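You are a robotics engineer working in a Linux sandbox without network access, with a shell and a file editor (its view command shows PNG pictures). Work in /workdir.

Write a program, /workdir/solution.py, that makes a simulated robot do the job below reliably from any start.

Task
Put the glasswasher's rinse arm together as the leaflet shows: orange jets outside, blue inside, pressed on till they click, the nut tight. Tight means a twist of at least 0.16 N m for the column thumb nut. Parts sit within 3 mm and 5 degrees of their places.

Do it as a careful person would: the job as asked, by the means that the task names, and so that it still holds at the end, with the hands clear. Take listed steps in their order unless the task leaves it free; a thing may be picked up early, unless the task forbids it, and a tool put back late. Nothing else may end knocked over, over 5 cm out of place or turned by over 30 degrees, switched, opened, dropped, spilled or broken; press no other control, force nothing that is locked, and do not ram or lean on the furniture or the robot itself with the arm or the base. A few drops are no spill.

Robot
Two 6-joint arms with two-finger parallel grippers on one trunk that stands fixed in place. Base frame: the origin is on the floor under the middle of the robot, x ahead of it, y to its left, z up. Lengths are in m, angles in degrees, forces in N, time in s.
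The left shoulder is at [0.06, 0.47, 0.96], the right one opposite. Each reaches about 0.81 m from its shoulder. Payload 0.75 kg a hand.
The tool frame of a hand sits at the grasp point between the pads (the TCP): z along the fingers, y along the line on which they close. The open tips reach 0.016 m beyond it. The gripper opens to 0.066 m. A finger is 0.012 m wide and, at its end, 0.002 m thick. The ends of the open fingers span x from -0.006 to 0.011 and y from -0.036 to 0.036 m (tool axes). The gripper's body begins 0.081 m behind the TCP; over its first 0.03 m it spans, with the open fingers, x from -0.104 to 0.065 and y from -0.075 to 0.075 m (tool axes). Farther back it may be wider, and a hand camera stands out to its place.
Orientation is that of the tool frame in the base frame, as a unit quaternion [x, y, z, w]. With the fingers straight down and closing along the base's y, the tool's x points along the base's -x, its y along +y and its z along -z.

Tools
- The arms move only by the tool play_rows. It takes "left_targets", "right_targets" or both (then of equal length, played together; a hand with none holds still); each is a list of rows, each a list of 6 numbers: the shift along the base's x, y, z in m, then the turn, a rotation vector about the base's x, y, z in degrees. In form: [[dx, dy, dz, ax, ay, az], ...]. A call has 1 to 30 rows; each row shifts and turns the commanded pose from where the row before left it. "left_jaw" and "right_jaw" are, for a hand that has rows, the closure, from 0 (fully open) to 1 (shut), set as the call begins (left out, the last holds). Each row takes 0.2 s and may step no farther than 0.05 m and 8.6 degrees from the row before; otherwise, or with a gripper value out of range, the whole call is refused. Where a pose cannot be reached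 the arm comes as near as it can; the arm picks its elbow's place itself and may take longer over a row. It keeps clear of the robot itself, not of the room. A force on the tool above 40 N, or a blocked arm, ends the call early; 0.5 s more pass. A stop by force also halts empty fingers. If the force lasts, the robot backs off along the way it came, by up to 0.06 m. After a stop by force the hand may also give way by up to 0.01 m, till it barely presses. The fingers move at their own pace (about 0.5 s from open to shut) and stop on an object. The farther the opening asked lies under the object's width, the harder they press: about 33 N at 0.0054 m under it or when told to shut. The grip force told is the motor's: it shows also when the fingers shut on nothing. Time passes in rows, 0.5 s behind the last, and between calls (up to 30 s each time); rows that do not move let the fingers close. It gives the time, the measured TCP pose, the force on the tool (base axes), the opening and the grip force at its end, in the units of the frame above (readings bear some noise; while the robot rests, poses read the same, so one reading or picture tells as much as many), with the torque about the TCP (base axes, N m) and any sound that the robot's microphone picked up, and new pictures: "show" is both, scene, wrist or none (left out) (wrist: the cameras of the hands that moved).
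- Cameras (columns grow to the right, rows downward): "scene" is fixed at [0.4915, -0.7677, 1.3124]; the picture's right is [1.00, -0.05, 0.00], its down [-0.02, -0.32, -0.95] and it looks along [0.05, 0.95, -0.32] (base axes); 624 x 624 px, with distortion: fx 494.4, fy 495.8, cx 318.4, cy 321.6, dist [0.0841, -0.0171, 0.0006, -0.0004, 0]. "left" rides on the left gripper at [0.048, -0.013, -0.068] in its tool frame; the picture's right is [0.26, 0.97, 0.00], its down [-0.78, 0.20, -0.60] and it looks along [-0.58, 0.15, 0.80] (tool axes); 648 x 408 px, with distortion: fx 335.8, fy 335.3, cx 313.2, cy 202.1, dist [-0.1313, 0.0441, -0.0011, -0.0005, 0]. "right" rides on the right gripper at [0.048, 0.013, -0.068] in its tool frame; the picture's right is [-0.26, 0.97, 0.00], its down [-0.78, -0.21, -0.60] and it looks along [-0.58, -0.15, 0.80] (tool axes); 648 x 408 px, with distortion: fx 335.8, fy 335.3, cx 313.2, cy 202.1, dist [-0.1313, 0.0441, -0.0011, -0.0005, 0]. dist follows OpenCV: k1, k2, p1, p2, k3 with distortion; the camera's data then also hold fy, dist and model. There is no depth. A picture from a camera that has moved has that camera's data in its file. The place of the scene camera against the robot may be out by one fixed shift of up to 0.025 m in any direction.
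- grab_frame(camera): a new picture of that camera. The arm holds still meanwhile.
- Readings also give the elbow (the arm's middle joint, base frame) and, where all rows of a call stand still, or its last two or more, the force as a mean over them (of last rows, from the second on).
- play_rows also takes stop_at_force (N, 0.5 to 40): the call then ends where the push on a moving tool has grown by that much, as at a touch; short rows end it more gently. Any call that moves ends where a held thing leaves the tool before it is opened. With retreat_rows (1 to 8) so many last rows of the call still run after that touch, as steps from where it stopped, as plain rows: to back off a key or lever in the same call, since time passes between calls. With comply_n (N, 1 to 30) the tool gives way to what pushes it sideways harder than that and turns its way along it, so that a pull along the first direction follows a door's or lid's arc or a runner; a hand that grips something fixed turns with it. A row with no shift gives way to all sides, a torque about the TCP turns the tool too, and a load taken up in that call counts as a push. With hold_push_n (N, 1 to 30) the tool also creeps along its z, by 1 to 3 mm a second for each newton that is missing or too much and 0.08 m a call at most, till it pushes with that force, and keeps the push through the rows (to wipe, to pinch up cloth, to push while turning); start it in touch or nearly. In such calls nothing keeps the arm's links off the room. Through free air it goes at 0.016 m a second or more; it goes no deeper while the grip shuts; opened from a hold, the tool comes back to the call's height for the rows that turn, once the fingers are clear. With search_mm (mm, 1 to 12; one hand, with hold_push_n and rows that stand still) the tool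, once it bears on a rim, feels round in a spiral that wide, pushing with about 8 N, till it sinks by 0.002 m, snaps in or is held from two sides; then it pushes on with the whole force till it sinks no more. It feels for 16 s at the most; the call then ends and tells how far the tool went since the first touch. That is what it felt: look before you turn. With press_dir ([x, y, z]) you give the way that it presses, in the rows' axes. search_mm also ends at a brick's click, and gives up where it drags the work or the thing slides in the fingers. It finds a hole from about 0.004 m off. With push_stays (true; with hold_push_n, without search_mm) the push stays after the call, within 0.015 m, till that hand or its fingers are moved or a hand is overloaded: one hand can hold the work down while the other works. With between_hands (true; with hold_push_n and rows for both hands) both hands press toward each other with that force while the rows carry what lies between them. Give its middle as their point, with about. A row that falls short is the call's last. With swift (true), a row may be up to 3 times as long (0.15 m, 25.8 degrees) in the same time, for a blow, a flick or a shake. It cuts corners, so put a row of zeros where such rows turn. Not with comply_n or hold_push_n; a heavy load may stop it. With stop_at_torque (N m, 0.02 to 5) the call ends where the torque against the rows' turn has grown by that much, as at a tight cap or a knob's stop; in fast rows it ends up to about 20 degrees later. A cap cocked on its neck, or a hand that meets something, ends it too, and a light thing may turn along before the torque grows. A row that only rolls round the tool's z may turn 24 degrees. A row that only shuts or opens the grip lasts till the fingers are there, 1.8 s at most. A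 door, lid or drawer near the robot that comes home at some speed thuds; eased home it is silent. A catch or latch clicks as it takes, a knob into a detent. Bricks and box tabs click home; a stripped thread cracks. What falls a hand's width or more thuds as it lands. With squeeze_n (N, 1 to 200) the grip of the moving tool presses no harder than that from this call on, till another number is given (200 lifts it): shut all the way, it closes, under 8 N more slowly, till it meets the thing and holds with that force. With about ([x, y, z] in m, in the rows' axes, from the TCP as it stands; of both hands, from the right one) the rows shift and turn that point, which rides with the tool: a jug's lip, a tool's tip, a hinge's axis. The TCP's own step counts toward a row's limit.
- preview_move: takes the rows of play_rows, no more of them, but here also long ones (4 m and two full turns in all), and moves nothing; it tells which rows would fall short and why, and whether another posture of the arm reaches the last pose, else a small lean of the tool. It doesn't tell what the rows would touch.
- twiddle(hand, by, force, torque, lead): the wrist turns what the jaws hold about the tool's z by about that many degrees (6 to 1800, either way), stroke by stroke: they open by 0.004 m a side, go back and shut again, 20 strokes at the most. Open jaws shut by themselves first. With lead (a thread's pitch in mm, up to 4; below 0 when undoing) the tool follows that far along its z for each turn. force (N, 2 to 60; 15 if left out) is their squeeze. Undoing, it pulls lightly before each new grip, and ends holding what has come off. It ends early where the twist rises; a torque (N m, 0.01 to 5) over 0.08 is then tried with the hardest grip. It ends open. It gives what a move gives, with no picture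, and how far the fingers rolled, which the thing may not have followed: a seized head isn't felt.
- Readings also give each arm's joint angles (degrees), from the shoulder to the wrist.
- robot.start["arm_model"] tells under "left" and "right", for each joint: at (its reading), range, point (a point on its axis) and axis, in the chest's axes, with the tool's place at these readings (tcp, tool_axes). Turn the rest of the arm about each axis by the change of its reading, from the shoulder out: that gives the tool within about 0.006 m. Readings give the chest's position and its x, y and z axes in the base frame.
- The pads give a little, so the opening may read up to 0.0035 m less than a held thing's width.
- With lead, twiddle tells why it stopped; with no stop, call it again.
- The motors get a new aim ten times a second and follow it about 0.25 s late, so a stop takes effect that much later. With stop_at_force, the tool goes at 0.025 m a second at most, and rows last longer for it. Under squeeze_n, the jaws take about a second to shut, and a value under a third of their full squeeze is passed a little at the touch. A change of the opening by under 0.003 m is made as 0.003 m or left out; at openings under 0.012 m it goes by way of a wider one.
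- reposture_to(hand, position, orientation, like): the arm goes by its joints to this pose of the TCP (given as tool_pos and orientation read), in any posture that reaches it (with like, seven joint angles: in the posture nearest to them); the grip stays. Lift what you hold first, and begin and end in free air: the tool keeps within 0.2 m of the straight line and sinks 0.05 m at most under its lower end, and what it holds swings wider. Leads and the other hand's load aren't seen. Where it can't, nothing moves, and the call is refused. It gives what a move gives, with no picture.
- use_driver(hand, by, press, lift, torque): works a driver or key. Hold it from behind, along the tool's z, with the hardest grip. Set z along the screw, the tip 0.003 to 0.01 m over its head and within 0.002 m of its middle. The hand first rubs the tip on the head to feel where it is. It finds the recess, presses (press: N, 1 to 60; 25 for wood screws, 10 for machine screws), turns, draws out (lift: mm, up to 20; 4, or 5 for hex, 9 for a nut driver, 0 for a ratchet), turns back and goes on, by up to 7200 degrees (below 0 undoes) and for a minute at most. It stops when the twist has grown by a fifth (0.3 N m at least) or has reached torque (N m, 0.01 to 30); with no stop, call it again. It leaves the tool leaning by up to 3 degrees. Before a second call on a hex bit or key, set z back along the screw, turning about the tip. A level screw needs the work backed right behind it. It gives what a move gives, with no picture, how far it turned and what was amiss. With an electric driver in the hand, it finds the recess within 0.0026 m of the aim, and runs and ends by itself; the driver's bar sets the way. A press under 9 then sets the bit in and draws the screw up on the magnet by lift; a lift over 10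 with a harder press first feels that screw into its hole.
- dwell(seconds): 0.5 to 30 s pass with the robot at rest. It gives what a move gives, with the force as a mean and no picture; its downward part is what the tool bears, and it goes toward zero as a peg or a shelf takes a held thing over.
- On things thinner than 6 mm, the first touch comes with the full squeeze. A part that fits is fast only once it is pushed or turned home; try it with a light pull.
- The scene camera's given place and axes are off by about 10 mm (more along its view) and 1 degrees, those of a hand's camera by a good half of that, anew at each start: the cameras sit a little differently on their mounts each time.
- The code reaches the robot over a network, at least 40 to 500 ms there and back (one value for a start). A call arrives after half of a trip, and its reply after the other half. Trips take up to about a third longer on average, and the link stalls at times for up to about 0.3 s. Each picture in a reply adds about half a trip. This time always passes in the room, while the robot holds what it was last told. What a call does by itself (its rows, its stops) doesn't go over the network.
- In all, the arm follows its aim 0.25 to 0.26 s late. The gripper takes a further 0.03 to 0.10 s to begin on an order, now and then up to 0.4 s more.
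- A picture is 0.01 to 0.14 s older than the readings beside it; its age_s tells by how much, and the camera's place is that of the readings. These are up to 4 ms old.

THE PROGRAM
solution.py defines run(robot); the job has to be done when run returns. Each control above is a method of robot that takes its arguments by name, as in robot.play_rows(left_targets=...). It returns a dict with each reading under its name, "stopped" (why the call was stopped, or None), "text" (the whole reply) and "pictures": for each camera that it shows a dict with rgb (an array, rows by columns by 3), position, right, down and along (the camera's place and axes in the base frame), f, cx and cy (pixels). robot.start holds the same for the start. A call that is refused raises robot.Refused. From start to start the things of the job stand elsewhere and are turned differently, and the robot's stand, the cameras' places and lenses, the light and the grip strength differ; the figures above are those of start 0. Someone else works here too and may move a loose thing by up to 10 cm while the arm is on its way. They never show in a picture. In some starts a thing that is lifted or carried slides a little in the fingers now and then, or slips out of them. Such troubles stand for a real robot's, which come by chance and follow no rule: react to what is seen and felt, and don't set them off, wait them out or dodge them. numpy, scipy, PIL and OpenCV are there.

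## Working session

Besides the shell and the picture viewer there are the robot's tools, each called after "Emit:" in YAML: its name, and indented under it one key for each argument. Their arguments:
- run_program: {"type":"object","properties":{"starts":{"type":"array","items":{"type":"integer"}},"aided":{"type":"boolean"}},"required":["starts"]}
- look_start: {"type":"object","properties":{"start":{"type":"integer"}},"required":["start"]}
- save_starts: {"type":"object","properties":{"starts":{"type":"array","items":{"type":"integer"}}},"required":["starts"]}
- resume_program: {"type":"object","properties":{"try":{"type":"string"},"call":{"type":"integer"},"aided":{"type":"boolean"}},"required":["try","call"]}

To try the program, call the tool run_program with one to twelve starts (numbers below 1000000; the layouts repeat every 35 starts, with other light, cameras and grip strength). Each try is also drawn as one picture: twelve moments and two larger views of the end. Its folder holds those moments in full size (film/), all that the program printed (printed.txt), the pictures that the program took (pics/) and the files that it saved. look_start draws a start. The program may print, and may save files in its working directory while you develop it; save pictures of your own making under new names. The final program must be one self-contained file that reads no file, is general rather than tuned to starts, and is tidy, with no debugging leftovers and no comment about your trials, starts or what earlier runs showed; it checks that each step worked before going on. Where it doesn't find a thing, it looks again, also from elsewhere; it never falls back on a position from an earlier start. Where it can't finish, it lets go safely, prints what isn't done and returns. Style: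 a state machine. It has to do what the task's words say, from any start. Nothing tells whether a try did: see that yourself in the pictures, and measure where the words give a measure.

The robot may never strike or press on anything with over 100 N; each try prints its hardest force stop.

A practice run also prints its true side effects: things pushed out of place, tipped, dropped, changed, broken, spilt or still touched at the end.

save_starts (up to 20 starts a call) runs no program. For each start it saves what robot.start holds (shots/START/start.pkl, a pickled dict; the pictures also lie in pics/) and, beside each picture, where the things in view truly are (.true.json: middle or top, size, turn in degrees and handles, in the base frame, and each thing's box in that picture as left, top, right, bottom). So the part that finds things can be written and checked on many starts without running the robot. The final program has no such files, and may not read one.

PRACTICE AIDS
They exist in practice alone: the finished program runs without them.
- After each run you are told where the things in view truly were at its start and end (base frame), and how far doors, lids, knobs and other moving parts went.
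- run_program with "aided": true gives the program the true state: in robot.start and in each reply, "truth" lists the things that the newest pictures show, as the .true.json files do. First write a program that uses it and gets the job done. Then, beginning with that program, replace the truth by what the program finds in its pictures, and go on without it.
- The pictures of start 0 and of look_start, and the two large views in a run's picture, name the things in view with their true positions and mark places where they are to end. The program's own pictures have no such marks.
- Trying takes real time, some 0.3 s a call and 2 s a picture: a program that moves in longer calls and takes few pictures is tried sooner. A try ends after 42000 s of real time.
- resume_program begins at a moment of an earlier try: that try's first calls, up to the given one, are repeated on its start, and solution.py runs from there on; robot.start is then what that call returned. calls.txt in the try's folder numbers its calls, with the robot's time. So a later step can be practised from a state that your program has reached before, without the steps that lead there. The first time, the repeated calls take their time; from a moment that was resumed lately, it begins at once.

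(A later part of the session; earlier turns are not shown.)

```bash
cd /workdir && cat src/30_hand.py src/40_calibration.py
```

```text
# ------------------------------------------------------------------ one arm with its hand and camera

FULL_OPENING = 0.066
# Each joint rests somewhere in a band round its command: friction sets the width, weight the middle.
LAG_HALF_BAND = np.radians([0.12, 0.55, 0.42, 0.2, 0.21, 0.18])
LAG_MIDDLE = np.radians([0.0, -0.7, -0.35, 0.0, -0.1, 0.0])
LAG_PER_TORQUE = np.radians([0.25, 0.3, 0.34, 1.6, 0.65, 2.2])
SAG_AT_REST = np.radians([0.0, -0.6, -0.33, 0.0, -0.1, 0.0])
ROW_TURN = 8.2 * DEG
ROLL_TURN = 23 * DEG


def nominal_mount(side):
    s = 1 if side == 'left' else -1
    axes = np.array([[0.2565 * s, 0.9665, 0], [-0.776, 0.2058 * s, -0.5965], [-0.5765, 0.153 * s, 0.8026]]).T
    return frame(Rotation.from_matrix(axes).as_matrix(), [0.0475, -0.013 * s, -0.0675])


class Hand:
    """Takes true poses in the base frame and turns them into rows for the robot."""

    def __init__(self, rig, side, start):
        self.rig, self.side = rig, side
        self.set_errors(np.zeros(15))
        self.read(start)
        self.middle = LAG_MIDDLE.copy()
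        self.sense = np.zeros(6)
        self.holding = None
        self.recover_command()

    def set_errors(self, errors):
        """Six joint offsets, the shift of the arm's foot, and the shift and turn of the camera on its mount."""
        self.errors = np.array(errors)
        self.mount = nominal_mount(self.side) @ frame(rot_of(errors[12:15]), errors[9:12])

    def read(self, reply):
        q = np.radians(reply[self.side + '_joint angles'])[[0, 1, 3, 4, 5, 6]]
        if self.side == 'left':
            q = q * [-1, 1, 1, -1, 1, -1]
        told = frame(Rotation.from_quat(reply[self.side + '_orientation']).as_matrix(), reply[self.side + '_tool_pos'])
        weights = np.array([1 / (0.08 * MM)] * 3 + [1 / (0.05 * DEG)] * 3)
        system = np.vstack([jacobian(self.side, q) * weights[:, None], np.eye(6) / (0.035 * DEG)])
        misfit = np.r_[step_between(forward(self.side, q), told) * weights, np.zeros(6)]
        self.q = q + np.linalg.lstsq(system, misfit, rcond=None)[0]
        self.opening = float(reply[self.side + '_gripper_width'])
        self.grip_force = float(reply[self.side + '_gripper_force'])
        self.force = np.array(reply[self.side + '_force'], float)
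        _, points, axes = chain(self.side, self.q)
        self.torques = np.cross(axes, points[4] - points) @ self.force + axes @ reply[self.side + '_moment']

    def recover_command(self):
        """Works out from the motors' torques where the robot holds its command, as after a stop."""
        self.command = self.q + SAG_AT_REST - LAG_PER_TORQUE * self.torques

    def pose_at(self, q):
        return shifted(forward(self.side, q + self.errors[:6]), self.errors[6:9])

    @property
    def pose(self):
        return self.pose_at(self.q)

    def joints_for(self, pose):
        """Joint readings at which the tool truly has this pose; None if it is out of reach."""
        q = solve_joints(self.side, shifted(pose, -self.errors[6:9]))
        if q is None:
            return None
        q = q - self.errors[:6]
        return q if np.all((q >= JOINT_MIN) & (q <= JOINT_MAX)) else None

    def commands_along(self, path):
        """Commands that make the joints follow a path, allowing for the friction band of each."""
        commands, last = [], self.q
        lag = self.command - self.q
        for q in path:
            moving = np.abs(q - last) > 0.05 * DEG
            self.sense = np.where(moving, np.sign(q - last), self.sense)
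            lag = np.where(moving, self.middle + self.sense * LAG_HALF_BAND, lag)
            last = np.where(moving, q, last)
            commands.append(last + lag)
        return commands

    def rows_for(self, commands):
        """Rows through the commands, split where a step is too long, with the command that each row ends on."""
        rows, ends, last = [], [], self.command
        for command in commands:
            turn = ROLL_TURN if np.allclose(command[:5], last[:5]) else 8.5 * DEG
            for pieces in itertools.count(1):
                qs = np.linspace(last, command, pieces + 1)
                poses = [forward(self.side, q) for q in qs]
                steps = np.array([step_between(a, b) for a, b in zip(poses, poses[1:])])
                if np.linalg.norm(steps[:, :3], axis=1).max() < 0.048 and \
                        np.linalg.norm(steps[:, 3:], axis=1).max() < turn:
                    break
            rows += [[*map(float, s[:3]), *map(float, np.degrees(s[3:]))] for s in steps]
            ends += list(qs[1:])
            last = command
        return rows, ends

    def learn_lag(self, before):
        """Follows the middle of each friction band, from the joints that have just moved in free air."""
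        moved = (self.q - before) * self.sense > 0.2 * DEG
        seen = self.command - self.q - self.sense * LAG_HALF_BAND
        self.middle = np.where(moved, self.middle + 0.5 * (seen - self.middle), self.middle)

    def path_by_joints(self, goal, start=None, speed=0.2):
        start = self.q if start is None else start
        marks = [self.pose_at(q) for q in np.linspace(start, goal, 7)]
        steps = np.array([step_between(a, b) for a, b in zip(marks, marks[1:])])
        rows = 6 * max(np.linalg.norm(steps[:, :3], axis=1).max() / (0.2 * speed),
                       np.linalg.norm(steps[:, 3:], axis=1).max() / (0.95 * ROW_TURN))
        return list(np.linspace(start, goal, max(1, math.ceil(rows)) + 1)[1:])

    def path_straight(self, goal, start=None, speed=0.1):
        """Joint readings along a straight move of the tool; None if any of it is out of reach."""
        start = self.pose if start is None else start
        step = step_between(start, goal)
        rows = max(1, math.ceil(max(np.linalg.norm(step[:3]) / (0.2 * speed), np.linalg.norm(step[3:]) / ROW_TURN)))
        path = [self.joints_for(nudged(start, step * (k + 1) / rows)) for k in range(rows)]
        return None if any(q is None for q in path) else path


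class Rig:
    """The robot's two arms: sends their calls and keeps their readings."""

    def __init__(self, robot):
        self.robot = robot
        self.reply = robot.start
        self.hands = {side: Hand(self, side, robot.start) for side in SHOULDERS}

    def call(self, control, **arguments):
        self.reply = getattr(self.robot, control)(**arguments)
        for hand in self.hands.values():
            if hand.side + '_tool_pos' in self.reply:
                hand.read(self.reply)
        return self.reply

    def view(self, hand):
        return View(hand, self.reply['pictures'][hand.side])

    def fell_short(self):
        return bool(self.reply.get('stopped')) or 'out of reach' in self.reply['text']

    def play(self, commands, openings=None, rest=0, look=False, **options):
        """Plays each hand's commands (a dict by hand) together; False if the robot ended the move early."""
        plans = {hand: hand.rows_for(path) for hand, path in commands.items()}
        length = max(len(rows) for rows, _ in plans.values()) + rest
        for first in range(0, length, 30):
            count = min(30, length - first)
            arguments = dict(options)
            for hand, (rows, ends) in plans.items():
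                arguments[hand.side + '_targets'] = (rows[first:first + count] + [[0.0] * 6] * count)[:count]
                if openings and hand in openings:
                    arguments[hand.side + '_jaw'] = float(np.clip(1 - openings[hand] / FULL_OPENING, 0, 1))
            if look and first + count == length:
                arguments['show'] = 'wrist'
            self.call('play_rows', **arguments)
            if self.fell_short():
                for hand in plans:
                    hand.recover_command()
                return False
            for hand, (_, ends) in plans.items():
                if ends:
                    hand.command = ends[min(first + count, len(ends)) - 1]
        return True

    def follow(self, paths, free=True, **options):
        """Moves each hand's joints along its path (a dict by hand)."""
        before = {hand: (path[-2] if len(path) > 1 else hand.q) for hand, path in paths.items() if path}
        done = self.play({hand: hand.commands_along(path) for hand, path in paths.items()}, **options)
        if done and free:
            for hand, q in before.items():
                hand.learn_lag(q)
        return done


# ------------------------------------------------------------------ self-calibration

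TABLE = 0.9
BOARD_THICKNESS = 0.012
BOARD = TABLE + BOARD_THICKNESS
ERROR_SPREAD = np.r_[np.radians([1.0, 0.3, 0.3, 1.8, 1.8, 1.5]), [0.001] * 3, [0.006] * 3, [0.5 * DEG] * 3]

# One finger in tool axes, y counted outward from the inner face of its tip.
FINGER_TIP = np.array([[8.1, 0, 15.8], [-1.3, -0.1, 15.55], [8.5, 2.2, 15.2], [-1.3, 2.2, 15.2]]) * MM
FINGER_KNUCKLE = np.array([[19.1, 6.05, -39.2], [-21.66, 5.59, -40], [18.96, 25.41, -37.33], [-21, 25, -38]]) * MM
FINGER_ROOT = np.array([[28, 6.4, -48], [-25, 6.5, -49], [28, 28, -46], [-25, 28, -46],
                        [32, 8, -62], [-30, 8, -64], [32, 32, -62], [-30, 32, -62]]) * MM
FINGER_EDGES = [(FINGER_TIP[0], FINGER_TIP[1], np.linspace(0.15, 0.85, 8)),
                (FINGER_TIP[1], FINGER_KNUCKLE[1], np.linspace(0.04, 0.85, 20)),
                (np.array([7.92, 0.75, 18.46]) * MM, FINGER_KNUCKLE[2], np.linspace(0.09, 0.85, 20))]


def both_fingers(points, opening):
    return [(points + [0, opening / 2, 0]) * [1, sign, 1] for sign in (-1, 1)]


def draw_fingers(mask, view, tool, opening):
    for piece in (np.vstack([FINGER_TIP, FINGER_KNUCKLE]), np.vstack([FINGER_KNUCKLE, FINGER_ROOT])):
        for corners in both_fingers(piece, opening):
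            corners = carry(tool, corners)
            between = corners[:, None, None] + np.linspace(0, 1, 6)[:, None] * (corners - corners[:, None])[:, :, None]
            cv2.fillConvexPoly(mask, cv2.convexHull(np.round(view.project(between.reshape(-1, 3))).astype(np.int32)), 1)


def finger_mask(view, margin):
    mask = np.zeros(view.rgb.shape[:2], np.uint8)
    draw_fingers(mask, view, view.tool, view.opening)
    return cv2.dilate(mask, cv2.getStructuringElement(cv2.MORPH_ELLIPSE, (2 * margin + 1,) * 2))


def finger_outline(opening):
    """Points on the open fingers' outline in tool axes, and their neighbours along it."""
    return [np.vstack(both_fingers(np.vstack([a + (t[:, None] + ahead) * (b - a) for a, b, t in FINGER_EDGES]), opening))
            for ahead in (0, 0.01)]


def find_finger_edges(hand, views):
    """Where the open fingers' outline lies in a hand's pictures; moves the camera's mount to match it."""
    view = views[0]
    points, ahead = finger_outline(view.opening)
    steady = np.median([v.rgb for v in views], axis=0).astype(np.float32)

    def outline(error, pts=points):
        return view.pixels(carry(inverse(nominal_mount(hand.side) @ frame(rot_of(error[3:]), error[:3])), pts))

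    def normals(error):
        return unit(outline(error, ahead) - outline(error))[:, ::-1] * [-1, 1]

    soft = cv2.GaussianBlur(np.log(steady.mean(2) + 20), (0, 0), 3)
    slope = np.dstack([cv2.Sobel(soft, cv2.CV_32F, 1, 0), cv2.Sobel(soft, cv2.CV_32F, 0, 1)])
    shifts = np.array(list(itertools.product(np.arange(-16, 17, 1.5), np.arange(-16, 17, 1.5), range(-20, 21, 4)))) * MM
    local = carry(inverse(nominal_mount(hand.side)), points)
    normal = normals(np.zeros(6))
    scores = np.concatenate([np.abs((sample(slope, view.pixels(local - part[:, None])) * normal).sum(2)).sum(1)
                             for part in np.array_split(shifts, 8)])
    error = np.r_[shifts[scores.argmax()], 0, 0, 0]
    for reach in (12, 6, 3):
        uv, normal = outline(error), normals(error)
        strengths = np.median([edge_strengths(v.rgb.astype(np.float32), uv, normal, reach) for v in views], axis=0)
        offset, strength = nearest_edges(strengths, 0.7 * reach)
        good = (strength > 5) & view.inside(uv, reach)
        found = uv + offset[:, None] * normal
        error = least_squares(lambda e: np.r_[((outline(e) - found) * normal).sum(1)[good], e / ERROR_SPREAD[9:]],
                              error, loss='soft_l1', f_scale=0.5, x_scale=MM).x
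    hand.set_errors(np.r_[hand.errors[:9], error])
    return lambda e: ((outline(e) - found) * normal).sum(1)[good]


def surface_classes(rgb):
    """Masks of what has the colour of the green board and of the wooden top."""
    hue, saturation, value = cv2.split(cv2.cvtColor(cv2.GaussianBlur(rgb, (0, 0), 1.0), cv2.COLOR_RGB2HSV))
    green = (hue >= 55) & (hue <= 100) & (saturation >= 35) & (value >= 35)
    wood = (hue >= 6) & (hue <= 32) & (saturation >= 45) & (saturation <= 175) & (value >= 70)
    return green, wood


def top_down(view, xs, ys, height):
    """The pixel that shows each point of a level grid, and whether it lies in the picture."""
    grid = np.stack([*np.meshgrid(xs, ys, indexing='ij'), np.full((len(xs), len(ys)), height)], -1).astype(np.float32)
    local = (grid - view.eye.astype(np.float32)) @ view.camera[:3, :3].astype(np.float32)
    uv = view.pixels(local).astype(np.float32)
    return uv, view.inside(uv) & (local[..., 2] > 0.02)


def surface_features(view):
    """Marks in the grain of the board and the top: their rays, heights, rough places and descriptors."""
    pitch, height = 0.9 * MM, (TABLE + BOARD) / 2
    middle = view.on_plane([view.size / 2], height)[0]
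    xs, ys = (middle[k] + np.arange(-0.27, 0.27, pitch) for k in (0, 1))
    uv, seen = top_down(view, xs, ys, height)
    seen &= sample(finger_mask(view, 6), uv) == 0
    rgb = sample(view.rgb, uv)
    green, wood = (cv2.erode((m & seen).astype(np.uint8), np.ones((9, 9))) for m in surface_classes(rgb))
    usable = (green | wood).astype(np.float32)
    light = np.log(rgb.mean(2, dtype=np.float32) + 10)
    around = cv2.GaussianBlur(light * usable, (0, 0), 8) / (cv2.GaussianBlur(usable, (0, 0), 8) + 1e-4)
    grain = (128 + 127 * np.tanh(cv2.GaussianBlur((light - around) * usable, (0, 0), 0.6) * 14)).astype(np.uint8)
    sift = cv2.SIFT_create(contrastThreshold=0.012, edgeThreshold=14)
    marks = {k.pt: k for k in sift.detect(grain, cv2.erode(green | wood, np.ones((5, 5)))) if k.size < 16}
    marks = sorted(marks.values(), key=lambda k: -k.response * k.size)[:1100]
    if len(marks) < 10:
        return None
    for k in marks:
        k.angle = 0
    marks, descriptors = sift.compute(grain, marks)
    at = np.array([k.pt for k in marks])
    places = np.c_[xs[0] + at[:, 1] * pitch, ys[0] + at[:, 0] * pitch, np.full(len(at), height)]
    heights = np.where(green[tuple(np.round(at[:, ::-1]).astype(int).T)], BOARD, TABLE)
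    return (places - view.eye) @ view.camera[:3, :3], heights, descriptors


def drop_to(camera, rays, heights):
    world = np.einsum('...ij,...j->...i', camera[..., :3, :3], rays)
    return camera[..., :3, 3] + world * ((heights - camera[..., 2, 3]) / world[..., 2])[..., None]


def match_features(views, features, gate):
    """Pairs of marks that show the same spot: both views' numbers, both rays and the spot's height."""
    places = [f and drop_to(v.camera, f[0], f[1])[:, :2].astype(np.float32) for v, f in zip(views, features)]
    matches = []
    for a, b in itertools.combinations([k for k, f in enumerate(features) if f], 2):
        (rays_a, heights_a, marks_a), (rays_b, heights_b, marks_b) = features[a], features[b]
        apart = np.hypot(*(places[a][:, None, k] - places[b][:, k] for k in (0, 1)))
        cost = (marks_a ** 2).sum(1)[:, None] + (marks_b ** 2).sum(1) - 2 * marks_a @ marks_b.T
        cost[(apart > 0.05) | (heights_a[:, None] != heights_b)] = 1e9
        best, two = cost.argmin(1), np.partition(cost, 1, axis=1)[:, :2]
        rows = np.arange(len(best))
        keep = (two[:, 0] < 0.75 * two[:, 1]) & (two[:, 0] < 320 ** 2) & (cost.argmin(0)[best] == rows)
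        ia = rows[keep & (apart[rows, best] < gate)]
        if len(ia) >= 8:
            agree = cv2.estimateAffine2D(places[a][ia] / MM, places[b][best[ia]] / MM, ransacReprojThreshold=3)[1]
            ia = ia[agree.ravel() > 0]
        if len(ia) >= 8:
            matches.append((np.full(len(ia), a), np.full(len(ia), b), rays_a[ia], rays_b[best[ia]], heights_a[ia]))
    return [np.concatenate(column) for column in zip(*matches)]


def calibrate(hands, views):
    """Finds the joints' offsets and the cameras' mounts from overlapping pictures of the level top and board.

    Returns how well the pictures then agree (pixels) and how many matched marks the worse-off hand has.
    """
    finger_misfits = [find_finger_edges(h, [v for v in views if v.hand is h]) for h in hands]
    for view in views:
        view.locate()
    features = [surface_features(v) for v in views]

    def adopt(x):
        for k, hand in enumerate(hands):
            hand.set_errors(x[15 * k:15 * k + 15] + x[-1] * np.eye(15)[8])
        for v in views:
            v.locate()

    def transfer(x):
        adopt(x)
        cameras = np.array([v.camera for v in views])
        spot = drop_to(cameras[first], first_rays, heights)
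        local = np.einsum('nji,nj->ni', cameras[second, :3, :3], spot - cameras[second, :3, 3])
        return (local[:, :2] / local[:, 2:] - second_rays[:, :2] / second_rays[:, 2:]) * views[0].focal

    def residuals(x):
        fingers = [misfit(x[15 * k + 9:15 * k + 15]) / 0.5 for k, misfit in enumerate(finger_misfits)]
        return np.r_[(transfer(x) * weights[:, None]).ravel(), np.concatenate(fingers), x / spread]

    spread = np.r_[ERROR_SPREAD, ERROR_SPREAD, 0.01]
    x = np.r_[hands[0].errors, hands[1].errors, 0]
    misfit = np.zeros(0)
    for gate, scales in ((0.05, (20, 8, 4, 2)), (0.008, (2, 1.2, 1.0))):
        matches = match_features(views, features, gate)
        if not matches:
            return math.inf, 0
        first, second, first_rays, second_rays, heights = matches
        for scale in scales:
            misfit = np.linalg.norm(transfer(x), axis=1)
            weights = 1 / np.hypot(1, misfit / scale) / max(1.2, scale / 2)
            x = newton_step(residuals, x, spread / 1000)
        misfit = np.linalg.norm(transfer(x), axis=1)
    counts = [sum(views[a].hand is h or views[b].hand is h for a, b in zip(first, second)) for h in hands]
    return float(np.median(misfit)), min(counts)
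```

```bash
cd /workdir && cat src/50_shapes.py
```

```text
# ------------------------------------------------------------------ the parts' shapes

SOFT = 'soft'


class Turned:
    """A round piece, from the (radius, height) corners of its section in mm; a third entry marks a soft corner."""

    def __init__(self, corners, x=0.0):
        self.corners = np.array([c[:2] for c in corners], float) * MM
        self.sharp = [c[0] > 0 and len(c) == 2 for c in corners]
        self.origin = np.array([x, 0, 0])
        self.radius = self.corners[:, 0].max()
        self.low, self.high = self.corners[:, 1].min(), self.corners[:, 1].max()
        self.grain = 0.1 * MM
        self.first = np.array([-8 * self.grain, self.low - 8 * self.grain])
        cells = np.round((self.corners - self.first) / self.grain).astype(np.int32)
        cells[self.corners[:, 0] == 0, 0] = 0
        section = cv2.fillPoly(np.zeros(cells.max(0)[::-1] + 9, np.uint8), [cells], 1)
        self.core = cv2.erode(section, np.ones((5, 5))) > 0

    def contains(self, points):
        p = points - self.origin
        column = np.minimum((np.hypot(p[..., 0], p[..., 1]) - self.first[0]) / self.grain, self.core.shape[1] - 1)
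        row = np.clip((p[..., 2] - self.first[1]) / self.grain, 0, self.core.shape[0] - 1)
        return self.core[row.astype(int), column.astype(int)]

    def rim(self, radius, height, count):
        angles = (np.arange(count) + 0.5) * 2 * math.pi / count
        c, s = np.cos(angles), np.sin(angles)
        return np.c_[radius * c, radius * s, np.full(count, height)] + self.origin, np.c_[-s, c, 0 * c]

    def edges(self, eye):
        """Points and tangents along the rims and along the flanks as seen from the eye."""
        found = [self.rim(r, z, int(np.clip(r / (0.45 * MM), 14, 56)))
                 for (r, z), sharp in zip(self.corners, self.sharp) if sharp]
        ex, ey, ez = eye - self.origin
        for (r0, z0), (r1, z1) in zip(self.corners, self.corners[1:]):
            if z1 - z0 < 1.5 * MM:
                continue
            cosine = (r0 + (r1 - r0) / (z1 - z0) * (ez - z0)) / max(math.hypot(ex, ey), 1e-6)
            for sign in (-1, 1) if abs(cosine) < 1 else ():
                out = level(math.atan2(ey, ex) + sign * math.acos(cosine))
                found.append(line_points(out * r0 + UP * z0 + self.origin, out * r1 + UP * z1 + self.origin, 2 * MM))
        return found

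    def skin(self):
        return np.vstack([self.rim(r, z, 20)[0] for r, z in self.corners])


class Bar:
    """A flat piece, from the corners of its convex outline and its bottom and top, all in mm."""

    def __init__(self, outline, low, high):
        self.outline, self.low, self.high = np.array(outline, float) * MM, low * MM, high * MM
        self.outward = unit(np.roll(self.outline, -1, 0) - self.outline)[:, ::-1] * [1, -1]

    def contains(self, points):
        beyond = points[..., :2] @ self.outward.T - (self.outward * self.outline).sum(1)
        return (beyond.max(-1) < -0.3 * MM) & (points[..., 2] > self.low + 0.3 * MM) & (points[..., 2] < self.high - 0.3 * MM)

    def edges(self, eye):
        return [line_points(np.r_[a, z], np.r_[b, z], 5 * MM) for z in (self.low, self.high)
                for a, b in zip(self.outline, np.roll(self.outline, -1, 0))]

    def skin(self):
        return np.vstack([points for points, _ in self.edges(None)])


def line_points(a, b, spacing):
    count = int(np.clip(np.linalg.norm(b - a) / spacing, 2, 40))
    return a + ((np.arange(count) + 0.5) / count)[:, None] * (b - a), np.tile(unit(b - a), (count, 1))


class Shape:
    """A part's pieces, about its middle, with z along its axis."""

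    def __init__(self, *pieces):
        self.pieces = pieces
        self.skin = np.vstack([piece.skin() for piece in pieces])
        self.low, self.high = self.skin[:, 2].min(), self.skin[:, 2].max()
        self.radius = np.hypot(self.skin[:, 0], self.skin[:, 1]).max()

    def hides(self, points, eye):
        """Which of these points (in the part's axes) the part hides from the eye."""
        steps = np.r_[0.6, 1.2, 2, 3, 4.5, 6, 8, 10:50:3, 50:130:6] * MM
        along = points[:, None] + unit(eye - points)[:, None] * steps[:, None]
        return np.any([piece.contains(along).any(1) for piece in self.pieces], 0)

    def edges(self, eye):
        return [np.vstack(column) for column in zip(*(edge for piece in self.pieces for edge in piece.edges(eye)))]


def washer(radius, bore, height):
    return Shape(Turned([(bore, -height / 2), (radius, -height / 2), (radius, height / 2), (bore, height / 2)]))


COLUMN = Shape(Turned([(0, 0), (64, 0, SOFT), (63.7, 11), (24, 11.3, SOFT), (20, 18, SOFT), (20, 34.3), (7, 34.3, SOFT),
                       (7, 80.5, SOFT), (4, 84.4, SOFT), (4, 95.8, SOFT), (3.1, 97), (0, 97)]))
RING = washer(17, 7.45, 11.4)
COLLAR = washer(12.9, 7.5, 9.7)
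NUT = Shape(Turned([(4.3, -7.5, SOFT), (10, -7.5, SOFT), (10, -3.4, SOFT), (14.8, -3.4), (14.8, 7.5), (4.3, 7.5)]))
JET = Shape(Turned([(0, 0), (4, 0, SOFT), (4.2, -10), (7.9, -10), (8, 5, SOFT), (4.5, 10), (0, 10)]))
SPIGOTS = (-0.125, -0.065, 0.065, 0.125)
ARM = Shape(Turned([(7.5, 0, SOFT), (21, 0), (21, 26.5), (7.5, 26.5)]),
            Bar([(-145, -7), (-138, -13), (138, -13), (145, -7), (145, 7), (138, 13), (-138, 13), (-145, 7)], 1, 18),
            *(Turned([(0, 18), (3.85, 18), (3.85, 25.3, SOFT), (2.4, 27), (0, 27)], x) for x in SPIGOTS))


# ------------------------------------------------------------------ fitting a shape to pictures

def freedom(shift, tilt=0.0, turn=0.0, rise=None, axes=np.eye(3)):
    """The spreads of a pose along and about some axes, as columns of steps: sideways, tilting, turning, rising."""
    spreads = [shift, shift, shift if rise is None else rise, tilt, tilt, turn]
    return (np.kron(np.eye(2), axes) * spreads)[:, np.nonzero(spreads)[0]]


def seen_edges(shape, pose, view, others=()):
    """The shape's edges that the view shows: their points (part axes), pixels and normals in the picture."""
    eye = carry(inverse(pose), view.eye)
    points, tangents = shape.edges(eye)
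    uv = view.project(carry(pose, points))
    keep = view.inside(uv, 3) & (sample(view.hidden, uv) == 0)
    keep[keep] = ~shape.hides(points[keep], eye)
    for other, other_pose in others:
        into = inverse(other_pose)
        keep[keep] = ~other.hides(carry(into @ pose, points[keep]), carry(into, view.eye))
    points, uv = points[keep], uv[keep]
    return points, uv, unit(view.project(carry(pose, points + 1e-4 * tangents[keep])) - uv)[:, ::-1] * [-1, 1]


def slide(shape, guess, views, radius, others=()):
    """The guess, slid on the level by up to radius to where the shape's edges best match the pictures."""
    pitch = 2.5 * min(np.linalg.norm(v.eye - guess[:3, 3]) / v.focal[0] for v in views)
    line = np.arange(-round(radius / pitch), round(radius / pitch) + 1) * pitch
    shifts = np.array([(x, y, 0) for x in line for y in line if math.hypot(x, y) <= radius + pitch])
    scores = np.zeros(len(shifts))
    for view in views:
        points, uv, normals = seen_edges(shape, guess, view, others)
        keep = slice(None, None, len(points) // 120 + 1)
        doubled = np.c_[normals[keep, 0] ** 2 - normals[keep, 1] ** 2, 2 * normals[keep, 0] * normals[keep, 1]]
        if len(points):
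            moved = view.project(carry(guess, points[keep]).astype(np.float32) + shifts[:, None].astype(np.float32))
            scores += ((sample(view.grain, moved) * doubled).sum(2) * view.inside(moved)).sum(1)
    return shifted(guess, shifts[(scores - np.linalg.norm(shifts, axis=1) / radius).argmax()])


class Fit:
    """A shape's pose that best matches the edges in some views, starting from a guess with given freedom."""

    def __init__(self, shape, guess, free, views, others=(), reaches=(12, 8, 5, 3, 3)):
        self.shape, self.guess, self.free, self.views, self.others = shape, guess, free, views, others
        self.x = np.zeros(free.shape[1])
        self.score, self.count, self.doubt = 0.0, 0, np.full(6, np.inf)
        for reach in reaches:
            if not self.improve(reach):
                return
        self.judge()

    @property
    def pose(self):
        return nudged(self.guess, self.free @ self.x)

    def matches(self, reach):
        pose = self.pose
        for view in self.views:
            points, uv, normals = seen_edges(self.shape, pose, view, self.others)
            if len(points):
                offsets, strengths = nearest_edges(edge_strengths(view.tones, uv, normals, reach + 1), 0.6 * reach)
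                yield view, points, uv + offsets[:, None] * normals, normals, offsets, strengths

    def improve(self, reach):
        matches = list(self.matches(reach))
        if not matches:
            return False

        def misfits(x):
            pose = nudged(self.guess, self.free @ x)
            return np.concatenate([((view.project(carry(pose, points)) - found) * normals).sum(1)
                                   for view, points, found, normals, _, _ in matches])

        value, slopes = slopes_of(misfits, self.x, np.full(len(self.x), 1e-3))
        trust = np.concatenate([np.clip((m[5] - 3) / 15, 0, 1) for m in matches])
        scale, step = 0.25 * reach, np.zeros(len(self.x))
        for widen in (3, 2, 1.4, 1, 1):
            weights = trust / (1 + ((value + slopes @ step) / (scale * widen)) ** 2) ** 2 / (2 * scale) ** 2
            normal = slopes.T @ (slopes * weights[:, None]) + np.eye(len(step))
            step = -np.linalg.solve(normal, slopes.T @ (weights * value) + self.x)
        self.x = self.x + step
        self.doubt = np.sqrt(np.diag(self.free @ np.linalg.inv(normal) @ self.free.T))
        return True

    def judge(self):
        """The score is the share of the shape's visible edges that the pictures bear out."""
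        support = [np.clip((m[5] - 3) / 10, 0, 1) * np.exp(-0.5 * (m[4] / 1.2) ** 2) for m in self.matches(3)]
        self.count = sum(map(len, support))
        self.score = float(sum(s.sum() for s in support) / (self.count + 5))
```

```bash
cd /workdir && cat dev/exp.py dev/rec.py dev/ov.py dev/build.py dev/mont.py dev/crop.py; cat solution.py; cat runs/017_start35/log.txt | head -60
```

```text
"""helpers for experiments"""
import os; os.environ['OPENBLAS_NUM_THREADS']='1'
import sys,time,pickle,glob,hashlib; sys.path.insert(0,'/workdir/dev')
from lib import *; from rec import Rec,load
JOINT_MAX[4]=125.5*DEG; JOINT_MIN[2]=18*DEG
np.set_printoptions(precision=2,suppress=True,linewidth=190)
SURVEY = [((0.38, 0.42, 1.07, 20, -5, -10), (0.30, 0.04, 1.07, -30, -15, 15)),
          ((0.46, 0.34, 1.07, 50, -20, -15), (0.42, -0.04, 1.07, 0, 10, 15)),
          ((0.46, 0.22, 1.07, 80, -5, -15), (0.42, -0.20, 1.10, -40, 0, 5)),
          ((0.52, 0.28, 1.10, -20, 10, 5), (0.46, -0.16, 1.07, 60, -5, -15)),
          ((0.38, 0.32, 1.10, -10, -15, -15), (0.34, -0.14, 1.07, 60, -10, 0)),
          ((0.46, 0.28, 1.10, -90, -20, 15), (0.36, -0.26, 1.07, 100, -20, -5)),
          ((0.38, 0.08, 1.07, -70, 10, 5), (0.52, -0.32, 1.07, 50, -10, -5)),
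          ((0.38, 0.14, 1.07, -10, -15, -5), (0.36, -0.30, 1.07, 20, -10, 15))]
def P(p,yaw=0,pitch=0,roll=0): return frame(attitude(*np.radians([yaw,pitch,roll])),p)
def startno():
    try: return int(os.getcwd().split('start')[-1].split('_')[0])
    except Exception: return -1
def key(r): return f"{startno()}_{r['clock']}"
def find_ck(r):
    fs=glob.glob(f'/workdir/ck/{startno()}_*.pkl'); return min(fs,key=lambda f:abs(float(f[:-4].split('_')[-1])-r['clock']))
LOG=None
def f1(v,n=1): return '['+' '.join(f'{x:.{n}f}' for x in np.ravel(v))+']'
def log(*a):
    global LOG
    if LOG is None: LOG=open('log.txt','w')
    print(*a,file=LOG,flush=True)
class X:
    def __init__(s,robot):
        s.rig=Rig(robot); s.L,s.R=s.rig.hands.values(); s.truth={}; s.views=[]
    def note(s):
        for t in s.rig.reply.get('truth',[]) or []:
            n=t['name']
            if n=='rinse jet':
                J=s.truth.setdefault(n,[]); J[:]=[j for j in J if np.linalg.norm(np.subtract(j['centre'],t['centre']))>0.012]+[t]
            else: s.truth[n]=t
    def survey(s):
        H=[s.L,s.R]; V=[]
        for pair in SURVEY:
            s.rig.follow({h:h.path_by_joints(h.joints_for(P(p[:3],*p[3:]))) for h,p in zip(H,pair)},rest=2,look=True)
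            V+=[s.rig.view(h) for h in H]; s.note()
        t=time.time(); log('calib',calibrate(H,V),time.time()-t,s.rig.reply['clock'])
        for h in H: log('   ',h.errors*np.r_[[57.3]*6,[1000]*6,[57.3]*3])
        s.ck('survey')
    def ck(s,tag):
        os.makedirs('/workdir/ck',exist_ok=True); r=s.rig.robot; s.rig.robot=None; rep=s.rig.reply; s.rig.reply=None; v=s.views; s.views=[]
        pickle.dump((tag,s),open(f'/workdir/ck/{key(rep)}.pkl','wb')); pickle.dump((tag,s),open(f'ck_{tag}.pkl','wb')); s.rig.robot=r; s.rig.reply=rep; s.views=v
        log('CK',tag,'call',r.n,'clock',rep['clock'])
    def go(s,h,T,look=False,rest=0,**o):
        q=h.joints_for(T)
        if q is None: log('UNREACH',h.side,T[:3,3]); raise SystemExit
        s.rig.follow({h:h.path_by_joints(q)},rest=rest or 2*look,look=look,**o); return s.after(h,T,look)
    def line(s,h,T,look=False,rest=0,speed=0.06,**o):
        p=h.path_straight(T,speed=speed)
        if p is None: log('UNREACH',h.side,T[:3,3]); raise SystemExit
        s.rig.follow({h:p},rest=rest or 2*look,look=look,**o); return s.after(h,T,look)
    def jaw(s,h,w,look=False,rest=3,**o):
        s.rig.play({h:[]},openings={h:w},rest=rest,look=look,**o); return s.after(h,h.pose,look)
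    def after(s,h,T,look):
        r=s.rig.reply; e=step_between(T,h.pose)*np.r_[[1000]*3,[57.3]*3]
        log(s.rig.robot.n,r['clock'],h.side[0],f1(h.pose[:3,3]*1000),'e',f1(e),'F',f1(h.force,0),'w',round(h.opening*1000,1),round(h.grip_force),r['stopped'] or '',extra(r))
        if look:
            s.note(); v=s.rig.view(h); s.views.append(v); return v
        return True
    def tr(s,*names):
        for t in s.rig.reply.get('truth',[]) or []:
            if any(t['name'].endswith(n) for n in names): log('     TRUTH',t['name'],t['centre'],t['yaw'],t['tilt'],t['foot_top_z'])
    def tpose(s,name,dz=0):
        t=s.truth[name]; return frame(rot_z(t['yaw']*DEG),np.array(t['centre'])+[0,0,dz])
    def fit(s,sh,guess,v,free,search=0.012,others=(),tag=''):
        import ov
        g=slide(sh,guess,[v],search,others) if search else guess
        f=Fit(sh,g,free,[v],others,reaches=(6,4,3,3) if search else (12,8,5,3,3)); log('     fit',tag,f1(f.pose[:3,3]*1000),f1(f.pose[:3,2]*57.3),round(f.score,2),f.count,f1(f.doubt*np.r_[[1000]*3,[57.3]*3]))
        cv2.imwrite(f'fit{s.rig.robot.n:03d}{tag}.png',ov.label(ov.overlay(v,[(sh,f.pose)]+list(others)),f'{s.rig.robot.n}{tag}')); return f.pose
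    def held(s,h,sh,rel,v,tag='held'):
        fr=np.kron(np.eye(2),v.tool[:3,:3])*[.002,.0005,.002,.02,.06,.02]
        T=s.fit(sh,v.tool@rel,v,fr,0,tag=tag); r=inverse(v.tool)@T; log('     in hand',f1(r[:3,3]*1000),f1(r[:3,2]*57.3),'change',f1(step_between(rel,r)*np.r_[[1000]*3,[57.3]*3])); return r
    def settle(s,h,T,tol=0.001,n=4,point=np.zeros(3),**o):
        for i in range(n):
            e=carry(h.pose,point)-carry(T,point)
            if np.hypot(*e[:2])<tol and abs(e[2])<2*tol: break
            q=h.joints_for(T); h.rig.play({h:[h.command+0.9*(q-h.q)]},rest=1); s.after(h,T,False)
    def txt(s): log('     TEXT',[l for l in s.rig.reply['text'].split('\n') if not l.startswith(('left','right','chest','clock'))])
def grasp(T,yaw,pitch,off):
    """tool pose with the point T[:3,3] at tool offset off (mm)"""
    M=P(T,yaw,pitch); return shifted(M,-M[:3,:3]@(np.array(off)*MM))
def extra(r):
    return {k:v for k,v in r.items() if not k.startswith(('left','right','chest')) and k not in('stops so far','clock','stopped','text','pictures','truth')} or ''
def begin(robot):
    robot=Rec(robot)
    if robot.start['clock']>0:
        tag,x=pickle.load(open(find_ck(robot.start),'rb')); x.rig.robot=robot; x.rig.reply=robot.start; return x,tag
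    x=X(robot); x.survey(); return x,'survey'
def jet_pose(t):
    if t['tilt']<45: return frame(None,t['centre'])
    return frame(rot_z((t['yaw']-90)*DEG)@rot_y(math.pi/2),t['centre'])
def near_jet(x,p): return min(x.truth['rinse jet'][::-1],key=lambda j:round(np.linalg.norm(np.subtract(j['centre'][:2],p[:2])),1))
def upright(rel,yaw,pitch,point):
    Rw=attitude(yaw*DEG,pitch*DEG); Rw=turn_onto(Rw@rel[:3,2],UP)@Rw; return frame(Rw,point-Rw@rel[:3,3])
def push_cmd(h,F,point):
    return LAG_PER_TORQUE*(jacobian(h.side,h.q,point)[:3].T@np.array(F,float))
FL=freedom(0.004,rise=0.002)
def pick_washer(x,h,name,sh,yaw,pitch,w,off=(3.4,0,12.5),lift=0.12,dz=0):
    T=x.tpose(name); x.go(h,grasp(T[:3,3]+[0,0,0.12],yaw,pitch,off),look=True); T=x.tpose(name)
    v=x.line(h,grasp(T[:3,3]+[0,0,0.04],yaw,pitch,off),look=True); T=x.tpose(name); T=x.fit(sh,T,v,FL,tag=name[-4:].strip())
    G=grasp(T[:3,3]+[0,0,dz],yaw,pitch,off); x.jaw(h,w); x.line(h,shifted(G,[0,0,0.006])); x.settle(h,shifted(G,[0,0,0.006])); x.line(h,G,speed=0.02); x.settle(h,G)
    rel=inverse(h.pose)@T; rel[1,3]=0; v=x.jaw(h,0,look=True,rest=5); rel=x.held(h,sh,rel,v)
    v=x.line(h,shifted(G,[0,0,lift]),look=True); return x.held(h,sh,rel,v)
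def put(x,h,rel,sh,yaw,pitch,C,top,seat,others,refit=True,release=True):
    tool=lambda z,dx=0: upright(rel,yaw,pitch,C[:3,3]+[0,0,z]+dx*level(yaw*DEG))
    v=x.go(h,tool(top+0.025,0.025*refit),look=True); rel=x.held(h,sh,rel,v)
    if refit: C=x.fit(COLUMN,C,v,FL,others=[(sh,v.tool@rel)]+others,tag='col')
    x.line(h,tool(top+0.008)); x.settle(h,tool(top+0.008),0.0008)
    if top-seat>0.015:
        v=x.line(h,tool(top-0.008),look=True,speed=0.02); x.settle(h,tool(top-0.008),0.0008)
    x.line(h,tool(seat+0.002),speed=0.02); x.settle(h,tool(seat+0.002),0.001,2); v=x.jaw(h,0,look=True,rest=1); x.held(h,sh,rel,v); x.tr('ring','arm','column','collar','nut')
    if release: x.jaw(h,h.opening+0.012,look=True); x.line(h,shifted(h.pose,[0,0,0.06]),look=True); x.tr('ring','arm','column','collar','nut')
    return C
def mount_arm(x,h,C,yaw2=None):
    A=x.tpose('rinse arm'); A[2,3]=BOARD; yaw=math.degrees(wrap(heading(A[:3,0])*2+math.pi)/2); yaw=yaw if yaw<0 else yaw-180
    if yaw>-45: yaw-=0
    x.jaw(h,0.066); yaw=math.degrees(heading(A[:3,0]*-np.sign(A[1,0]))); x.go(h,P(A[:3,3]+[-0.04,0,0.16],yaw,20)); v=x.go(h,P(A[:3,3]+[0,0,0.08],yaw,20),look=True); A=x.tpose('rinse arm'); A[2,3]=BOARD; A=x.fit(ARM,A,v,freedom(0.004,rise=0.002,turn=0.03),tag='arm')
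    yaw=math.degrees(heading(A[:3,0]*-np.sign(A[1,0])))
    G=grasp(A[:3,3]+[0,0,0.016],yaw,18,[3.4,0,8])
    x.go(h,shifted(G,[0,0,0.033])); x.line(h,G); x.settle(h,G); rel=inverse(h.pose)@A; rel[1,3]=0; v=x.jaw(h,0,look=True,rest=5); rel=x.held(h,ARM,rel,v)
    v=x.line(h,shifted(G,[-0.02,0,0.05]),look=True); rel=x.held(h,ARM,rel,v);  x.line(h,shifted(G,[-0.08,0,0.125]))
    put(x,h,rel,ARM,yaw if yaw2 is None else yaw2,18,C,0.097,0.049,[],refit=False)
    A=x.tpose('rinse arm'); A[:3,3]=C[:3,3]+[0,0,0.049]; return x.fit(ARM,A,x.views[-1],freedom(0.002,rise=0.002,turn=0.03),tag='armon')
import pickle,time,numpy as np
class Rec:
    def __init__(s,robot,fn='log.pkl'):
        s.r=robot; s.start=robot.start; s.Refused=robot.Refused; s.f=open(fn,'wb'); s.n=0; s._w('start',{},robot.start,0)
    def _w(s,name,kw,r,dt):
        import cv2
        r=dict(r)
        if r.get('pictures'):
            r['pictures']={c:{**p,'rgb':cv2.imencode('.png',p['rgb'])[1]} for c,p in r['pictures'].items()}
        pickle.dump((name,kw,r,dt),s.f); s.f.flush()
    def __getattr__(s,name):
        def f(**kw):
            t=time.time(); r=getattr(s.r,name)(**kw); s.n+=1; s._w(name,kw,r,time.time()-t); return r
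        return f
def load(fn):
    import cv2
    out=[]; f=open(fn,'rb')
    while 1:
        try: e=pickle.load(f)
        except EOFError: break
        for p in (e[2].get('pictures') or {}).values(): p['rgb']=cv2.imdecode(p['rgb'],1)
        out.append(e)
    return out
from exp import *
def overlay(view,items,S=480,half=None,centre=None):
    uvs=[seen_edges(sh,T,view,[o for o in items if o[0] is not sh or o[1] is not T])[1] for sh,T in items]
    a=uvs[0] if len(uvs[0]) else view.project(items[0][1][:3,3])[None]
    c=(a.min(0)+a.max(0))/2 if centre is None else view.project(centre); h=half or max(20,np.ptp(a,axis=0).max()*0.62); k=S/(2*h)
    im=cv2.warpAffine(view.rgb[:,:,::-1],np.array([[k,0,-(c[0]-h)*k],[0,k,-(c[1]-h)*k]]),(S,S),flags=cv2.INTER_CUBIC)
    for uv,col in zip(uvs,[(255,0,255),(0,255,255),(255,255,0),(0,255,0)]*3):
        for p in (uv-c+h)*k: cv2.circle(im,(int(round(p[0]*4)),int(round(p[1]*4))),7,col,-1,16,2)
    return im
def sheet(ims,cols=4,fn='/workdir/dev/m.png'):
    ims=list(ims)
    while len(ims)%cols: ims.append(ims[0]*0)
    cv2.imwrite(fn,np.vstack([np.hstack(ims[i:i+cols]) for i in range(0,len(ims),cols)]))
def views_of(run,tag='survey'):
    x=pickle.load(open(f'{run}/ck_{tag}.pkl','rb'))[1]; V={}
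    for i,(n,kw,r,dt) in enumerate(load(f'{run}/log.pkl')):
        for h in (x.L,x.R):
            if h.side in (r.get('pictures') or {}): h.read(r); v=View(h,r['pictures'][h.side]); v.truth=r.get('truth'); V[i,h.side[0]]=v
    return x,V
def label(im,t): cv2.putText(im,t,(4,16),0,0.5,(0,0,0),3); cv2.putText(im,t,(4,16),0,0.5,(255,255,255),1); return im
import glob,sys
src=''.join(open(f).read() for f in sorted(glob.glob('/workdir/src/*.py'))).rstrip()+'\n'
open('/workdir/dev/lib.py','w').write(src)
if 'final' in sys.argv: open('/workdir/solution.py','w').write(src)
import cv2,sys,numpy as np,os,glob
def mont(files,out,cols=3,scale=1.0):
    ims=[]
    for f in files:
        im=cv2.imread(f) if isinstance(f,str) else f
        if im.shape[:2]!=(408,648) and isinstance(f,str):
            k=408/im.shape[0]; t=cv2.resize(im,None,fx=k,fy=k,interpolation=cv2.INTER_AREA); im=np.zeros((408,648,3),np.uint8); im[:t.shape[0],:min(648,t.shape[1])]=t[:408,:648]
        if scale!=1: im=cv2.resize(im,None,fx=scale,fy=scale,interpolation=cv2.INTER_AREA if scale<1 else cv2.INTER_CUBIC)
        if isinstance(f,str): cv2.putText(im,os.path.basename(f)[:-4],(5,18),0,0.6,(0,255,255),2)
        ims.append(im)
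    while len(ims)%cols: ims.append(np.zeros_like(ims[0]))
    cv2.imwrite(out,np.vstack([np.hstack(ims[i:i+cols]) for i in range(0,len(ims),cols)]))
if __name__=='__main__':
    d=sys.argv[1]; cols=int(sys.argv[2]); sc=float(sys.argv[3]); fs=[]
    for a in sys.argv[4:]:
        fs+=sorted(glob.glob(f'{d}/pics/{int(a):03d}_[lr]*.png')) if a.isdigit() else sorted(glob.glob(f'{d}/{a}'))
    mont(fs,'/workdir/dev/m.png',cols,sc)
import cv2,sys,numpy as np
# crop.py cols size  file:x:y:half ...
cols=int(sys.argv[1]); S=int(sys.argv[2]); ims=[]
for a in sys.argv[3:]:
    f,x,y,h=a.split(':'); im=cv2.imread(f); x,y,h=int(x),int(y),int(h); k=S/(2*h)
    ims.append(cv2.warpAffine(im,np.array([[k,0,-(x-h)*k],[0,k,-(y-h)*k]]),(S,S),flags=cv2.INTER_CUBIC))
while len(ims)%cols: ims.append(ims[0]*0)
cv2.imwrite('/workdir/dev/m.png',np.vstack([np.hstack(ims[i:i+cols]) for i in range(0,len(ims),cols)]))
import sys; sys.path.insert(0,'/workdir/dev')
from exp import *
def run(robot):
    x=X(Rec(robot)); rig=x.rig; H=[x.L,x.R]; L=x.L
    for pair in SURVEY:
        rig.follow({h:h.path_by_joints(h.joints_for(P(p[:3],*p[3:]))) for h,p in zip(H,pair)},rest=2,look=True)
    # test of reposture as resync
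    T=P([0.3,0.47,1.15],0,10); x.go(L,T,rest=2); log('cmd-q',f1(np.degrees(L.command-L.q),2))
    r=rig.reply; F=forward('left',L.command)
    rig.call('reposture_to',hand='left',position=list(map(float,F[:3,3])),orientation=list(map(float,Rotation.from_matrix(F[:3,:3]).as_quat())),like=r['left_joint angles']); x.after(L,T,False); x.txt(); log('cmd-q',f1(np.degrees(L.command-L.q),2))
    for d in (0.03,-0.03):
        x.go(L,shifted(T,[d,d,d]),rest=2); log('cmd-q',f1(np.degrees(L.command-L.q),2))
9 28.0 l [298.1 471.9 1152.3] e [-1.9 1.9 2.3 -0.2 -0.5 -0.0] F [7 -1 8] w 66.0 0  
cmd-q [-0.76 -1.04 -0.08 0.71 -0.10 -0.61]
10 28.9 l [297.1 471.6 1153.3] e [-2.9 1.6 3.3 0.3 -0.8 -0.2] F [7 0 6] w 66.0 0  
     TEXT []
cmd-q [-0.26 -0.75 -0.13 0.20 -0.08 -0.42]
11 30.4 l [328.2 499.4 1180.5] e [-1.8 -0.6 0.5 0.3 -0.0 -0.2] F [-6 -1 -9] w 66.0 0  
cmd-q [-0.05 0.12 -1.10 -0.21 0.26 -0.28]
12 32.2 l [269.0 438.3 1123.8] e [-1.0 -1.7 3.8 0.2 -0.5 0.2] F [7 0 8] w 66.0 0  
cmd-q [0.51 -0.88 0.34 -0.15 -0.45 0.44]
```

```bash
cd /workdir && ls runs; ls runs/017_start35 runs/017_start35/pics; du -sh runs; df -h . | tail -1; cat dev/dims.py dev/tcal.py
```

```text
002_start1
004_start0
005_start0
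005_start17
005_start5
006_start3
006_start5
007_start3
008_start3
009_start3
010_start3
011_start11
011_start3
011_start38
011_start46
011_start73
012_start11
012_start3
012_start38
012_start46
012_start73
013_start3
014_start108
014_start143
014_start178
014_start3
014_start38
014_start73
015_start11
016_start11
017_start15
017_start21
017_start27
017_start32
017_start35
017_start47
017_start54
017_start61
017_start64
017_start69
017_start71
017_start8
runs/017_start35:
calls.txt
film
film.png
log.pkl
log.txt
pics
printed.txt
solution.py

runs/017_start35/pics:
000_left.json
000_left.png
000_right.json
000_right.png
000_scene.json
000_scene.png
001_left.json
001_left.png
001_right.json
001_right.png
002_left.json
002_left.png
002_right.json
002_right.png
004_left.json
004_left.png
004_right.json
004_right.png
005_left.json
005_left.png
005_right.json
005_right.png
007_left.json
007_left.png
007_right.json
007_right.png
008_left.json
008_left.png
008_right.json
008_right.png
010_left.json
010_left.png
010_right.json
010_right.png
011_left.json
011_left.png
011_right.json
011_right.png
1.2G	runs
/dev/vda        252G  2.8G   79G   4% /
from ov import *
def dimfit(make,p0,sd,items,names,reaches=(8,6,4,3,3,3),persd=0.0006):
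    """items: list of (view,pose,group); poses get a common shift per group + small own shift"""
    p=np.array(p0,float); sd=np.array(sd,float); n=len(p); groups=sorted({g for _,_,g in items})
    x=np.zeros(n+6*len(groups)+3*len(items)); S=np.r_[sd,np.tile([.004,.004,.003,.004,.004,.03],len(groups)),[persd]*(3*len(items))]
    def pose(x,i):
        g=groups.index(items[i][2]); y=x*S
        return shifted(nudged(items[i][1],y[n+6*g:n+6*g+6]),y[n+6*len(groups)+3*i:][:3])
    for reach in reaches:
        sh=make(p+x[:n]*sd); shs=[make(p+(x[:n]+1e-3*np.eye(n)[k])*sd) for k in range(n)]; A=[];b=[];W=[]
        for i,(v,_,g) in enumerate(items):
            T=pose(x,i); eye=carry(inverse(T),v.eye); pts,tg=sh.edges(eye); uv=v.project(carry(T,pts))
            keep=v.inside(uv,3)&(sample(v.hidden,uv)==0)&~sh.hides(pts,eye)
            if keep.sum()<5: continue
            nr=unit(v.project(carry(T,pts+1e-4*tg))-uv)[:,::-1]*[-1,1]
            off,st=nearest_edges(edge_strengths(v.tones,uv[keep],nr[keep],reach+1),0.6*reach)
            J=np.zeros((keep.sum(),len(x)))
            for k in range(n):
                q=shs[k].edges(eye)[0]
                if len(q)==len(pts): J[:,k]=((v.project(carry(T,q))-uv)*nr).sum(1)[keep]/1e-3
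            gi=groups.index(g)
            for k in list(range(n+6*gi,n+6*gi+6))+list(range(n+6*len(groups)+3*i,n+6*len(groups)+3*i+3)):
                J[:,k]=((v.project(carry(pose(x+1e-3*np.eye(len(x))[k],i),pts))-uv)*nr).sum(1)[keep]/1e-3
            A.append(J); b.append(-off); W.append(np.clip((st-3)/15,0,1))
        A=np.vstack(A); b=np.concatenate(b); W=np.concatenate(W); st=np.zeros(len(x)); sc=0.25*reach
        for wd in (3,2,1.4,1,1):
            w=W/(1+((b+A@st)/(sc*wd))**2)**2/(2*sc)**2; N=A.T@(A*w[:,None])+np.eye(len(x)); st=-np.linalg.solve(N,A.T@(w*b)+x)
        x+=st
    C=np.sqrt(np.diag(np.linalg.inv(N)))
    print(', '.join(f'{a}={v:.2f}({e:.2f})' for a,v,e in zip(names.split(),p+x[:n]*sd,C[:n]*sd)))
    for g in range(len(groups)): print('  pose',groups[g],pose(x,[i for i,it in enumerate(items) if it[2]==groups[g]][0])[:3,3]*1000)
    return make(p+x[:n]*sd),[pose(x,i) for i in range(len(items))]
if __name__=='__main__':
    x,V=views_of('runs/006_start5'); ims=[]
    l=lambda *a:[V[k,'l'] for k in a]; r=lambda *a:[V[k,'r'] for k in a]
    def run(make,p0,sd,names,vs,T,show,**o):
        sh,P_=dimfit(make,p0,sd,[(v,T,0) for v in vs],names,**o)
        for k in show: ims.append(overlay(vs[k],[(sh,P_[k])]))
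    s='soft'
    run(lambda p:Shape(Turned([(0,0),(p[0],0,s),(p[0],p[1]),(p[2],p[3]),(24,p[3],s),(p[4],17,s),(p[4],p[5]),(p[6],p[5],s),(p[6],p[7],s),(p[8],p[9],s),(p[8],p[10]-1.2,s),(p[11],p[10]),(0,p[10])])),
        [64,8,62,10,20,33,6.8,80,4,84,96.5,3],[.3,1,1,1,1,2,.5,2,.3,2,1,.5],'R z1 r2 z2 rb zb rs zs rt zt top rtip',l(7,8,10,11,12,13,14,15,16,17,24),frame(None,[0.4243,0.09,0.912]),[1,2,7,8])
    run(lambda p:Shape(Turned([(7.4,0,s),(p[0],0),(p[0],p[1]),(p[2],p[1])]),Bar([(-p[3],-p[4]),(-p[5],-p[6]),(p[5],-p[6]),(p[3],-p[4]),(p[3],p[4]),(p[5],p[6]),(-p[5],p[6]),(-p[3],p[4])],p[13],p[7]),
        *(Turned([(0,p[7]),(p[8],p[7]),(p[8],p[9]-1.5,s),(p[10],p[9]),(0,p[9])],k*0.001) for k in (-p[11],-p[12],p[12],p[11]))),
        [21,27,7.4,145,8,138,15,16,3.75,25,2.8,128,65,0],[.5,.3,.5,1,2,2,1,2,.3,2,.5,2,2,2],'R H bore L we Lc w top rs zs rtip xo xi low',l(7,8,10,11,12,13,14,15,16,17),frame(rot_z(-1.57),[0.544,0.0905,0.911]),[2,4])
    run(lambda p:washer(*p),[17,7.4,12],[.3,.3,.5],'R b H',l(20,23,25,27,28,29,31,32,33),frame(None,[0.423,0.3456,0.9165]),[1])
    run(lambda p:washer(*p),[13,7.4,10],[.3,.3,.5],'R b H',r(46,47,48,49,50,51,52),frame(None,[0.553,-0.125,0.9157]),[5])
    run(lambda p:Shape(Turned([(p[1],p[2]),(p[0],p[2]),(p[0],7.5),(p[1],7.5)])),[14.7,4.2,-4],[.3,.3,2],'R b low',r(46,47,48,49,50),frame(None,[0.4945,-0.1255,0.9195]),[1,4])
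    sheet(ims,4)
import os; os.environ['OPENBLAS_NUM_THREADS']='1'
import sys,time; sys.path.insert(0,'/workdir/dev')
from lib import *; from rec import load
np.set_printoptions(precision=2,suppress=True,linewidth=190)
class R: pass
for s in [0,5,17]:
    L=load(f'runs/005_start{s}/log.pkl'); outs=[]
    for sub in [range(1,8),range(8,15),range(15,22),range(1,31,2)]:
        r=R(); r.start=L[0][2]; rig=Rig(r); H=list(rig.hands.values()); V=[]
        for i in sub:
            for h in H: h.read(L[i][2]); V.append(View(h,L[i][2]['pictures'][h.side]))
        t=time.time(); o=calibrate(H,V); print(s,o,round(time.time()-t,1))
        P=[]
        for h in H:
            print('   ',h.errors*np.r_[[57.3]*6,[1000]*6,[57.3]*3])
            P.append([h.pose_at(solve_joints(h.side,frame(attitude(y,p),[x,yy*(1 if h.side=='left' else -1),z]))) for x,yy,z,y,p in [(0.42,0.14,1.0,0,0),(0.55,0.3,0.93,1,0.0),(0.4,0.1,0.93,0,0.8)]])
        outs.append(np.array(P).reshape(-1,4,4))
    for o in outs[:-1]: print('  dev',np.abs([step_between(a,b) for a,b in zip(o,outs[-1])]).max(0)*np.r_[[1000]*3,[57.3]*3])
```

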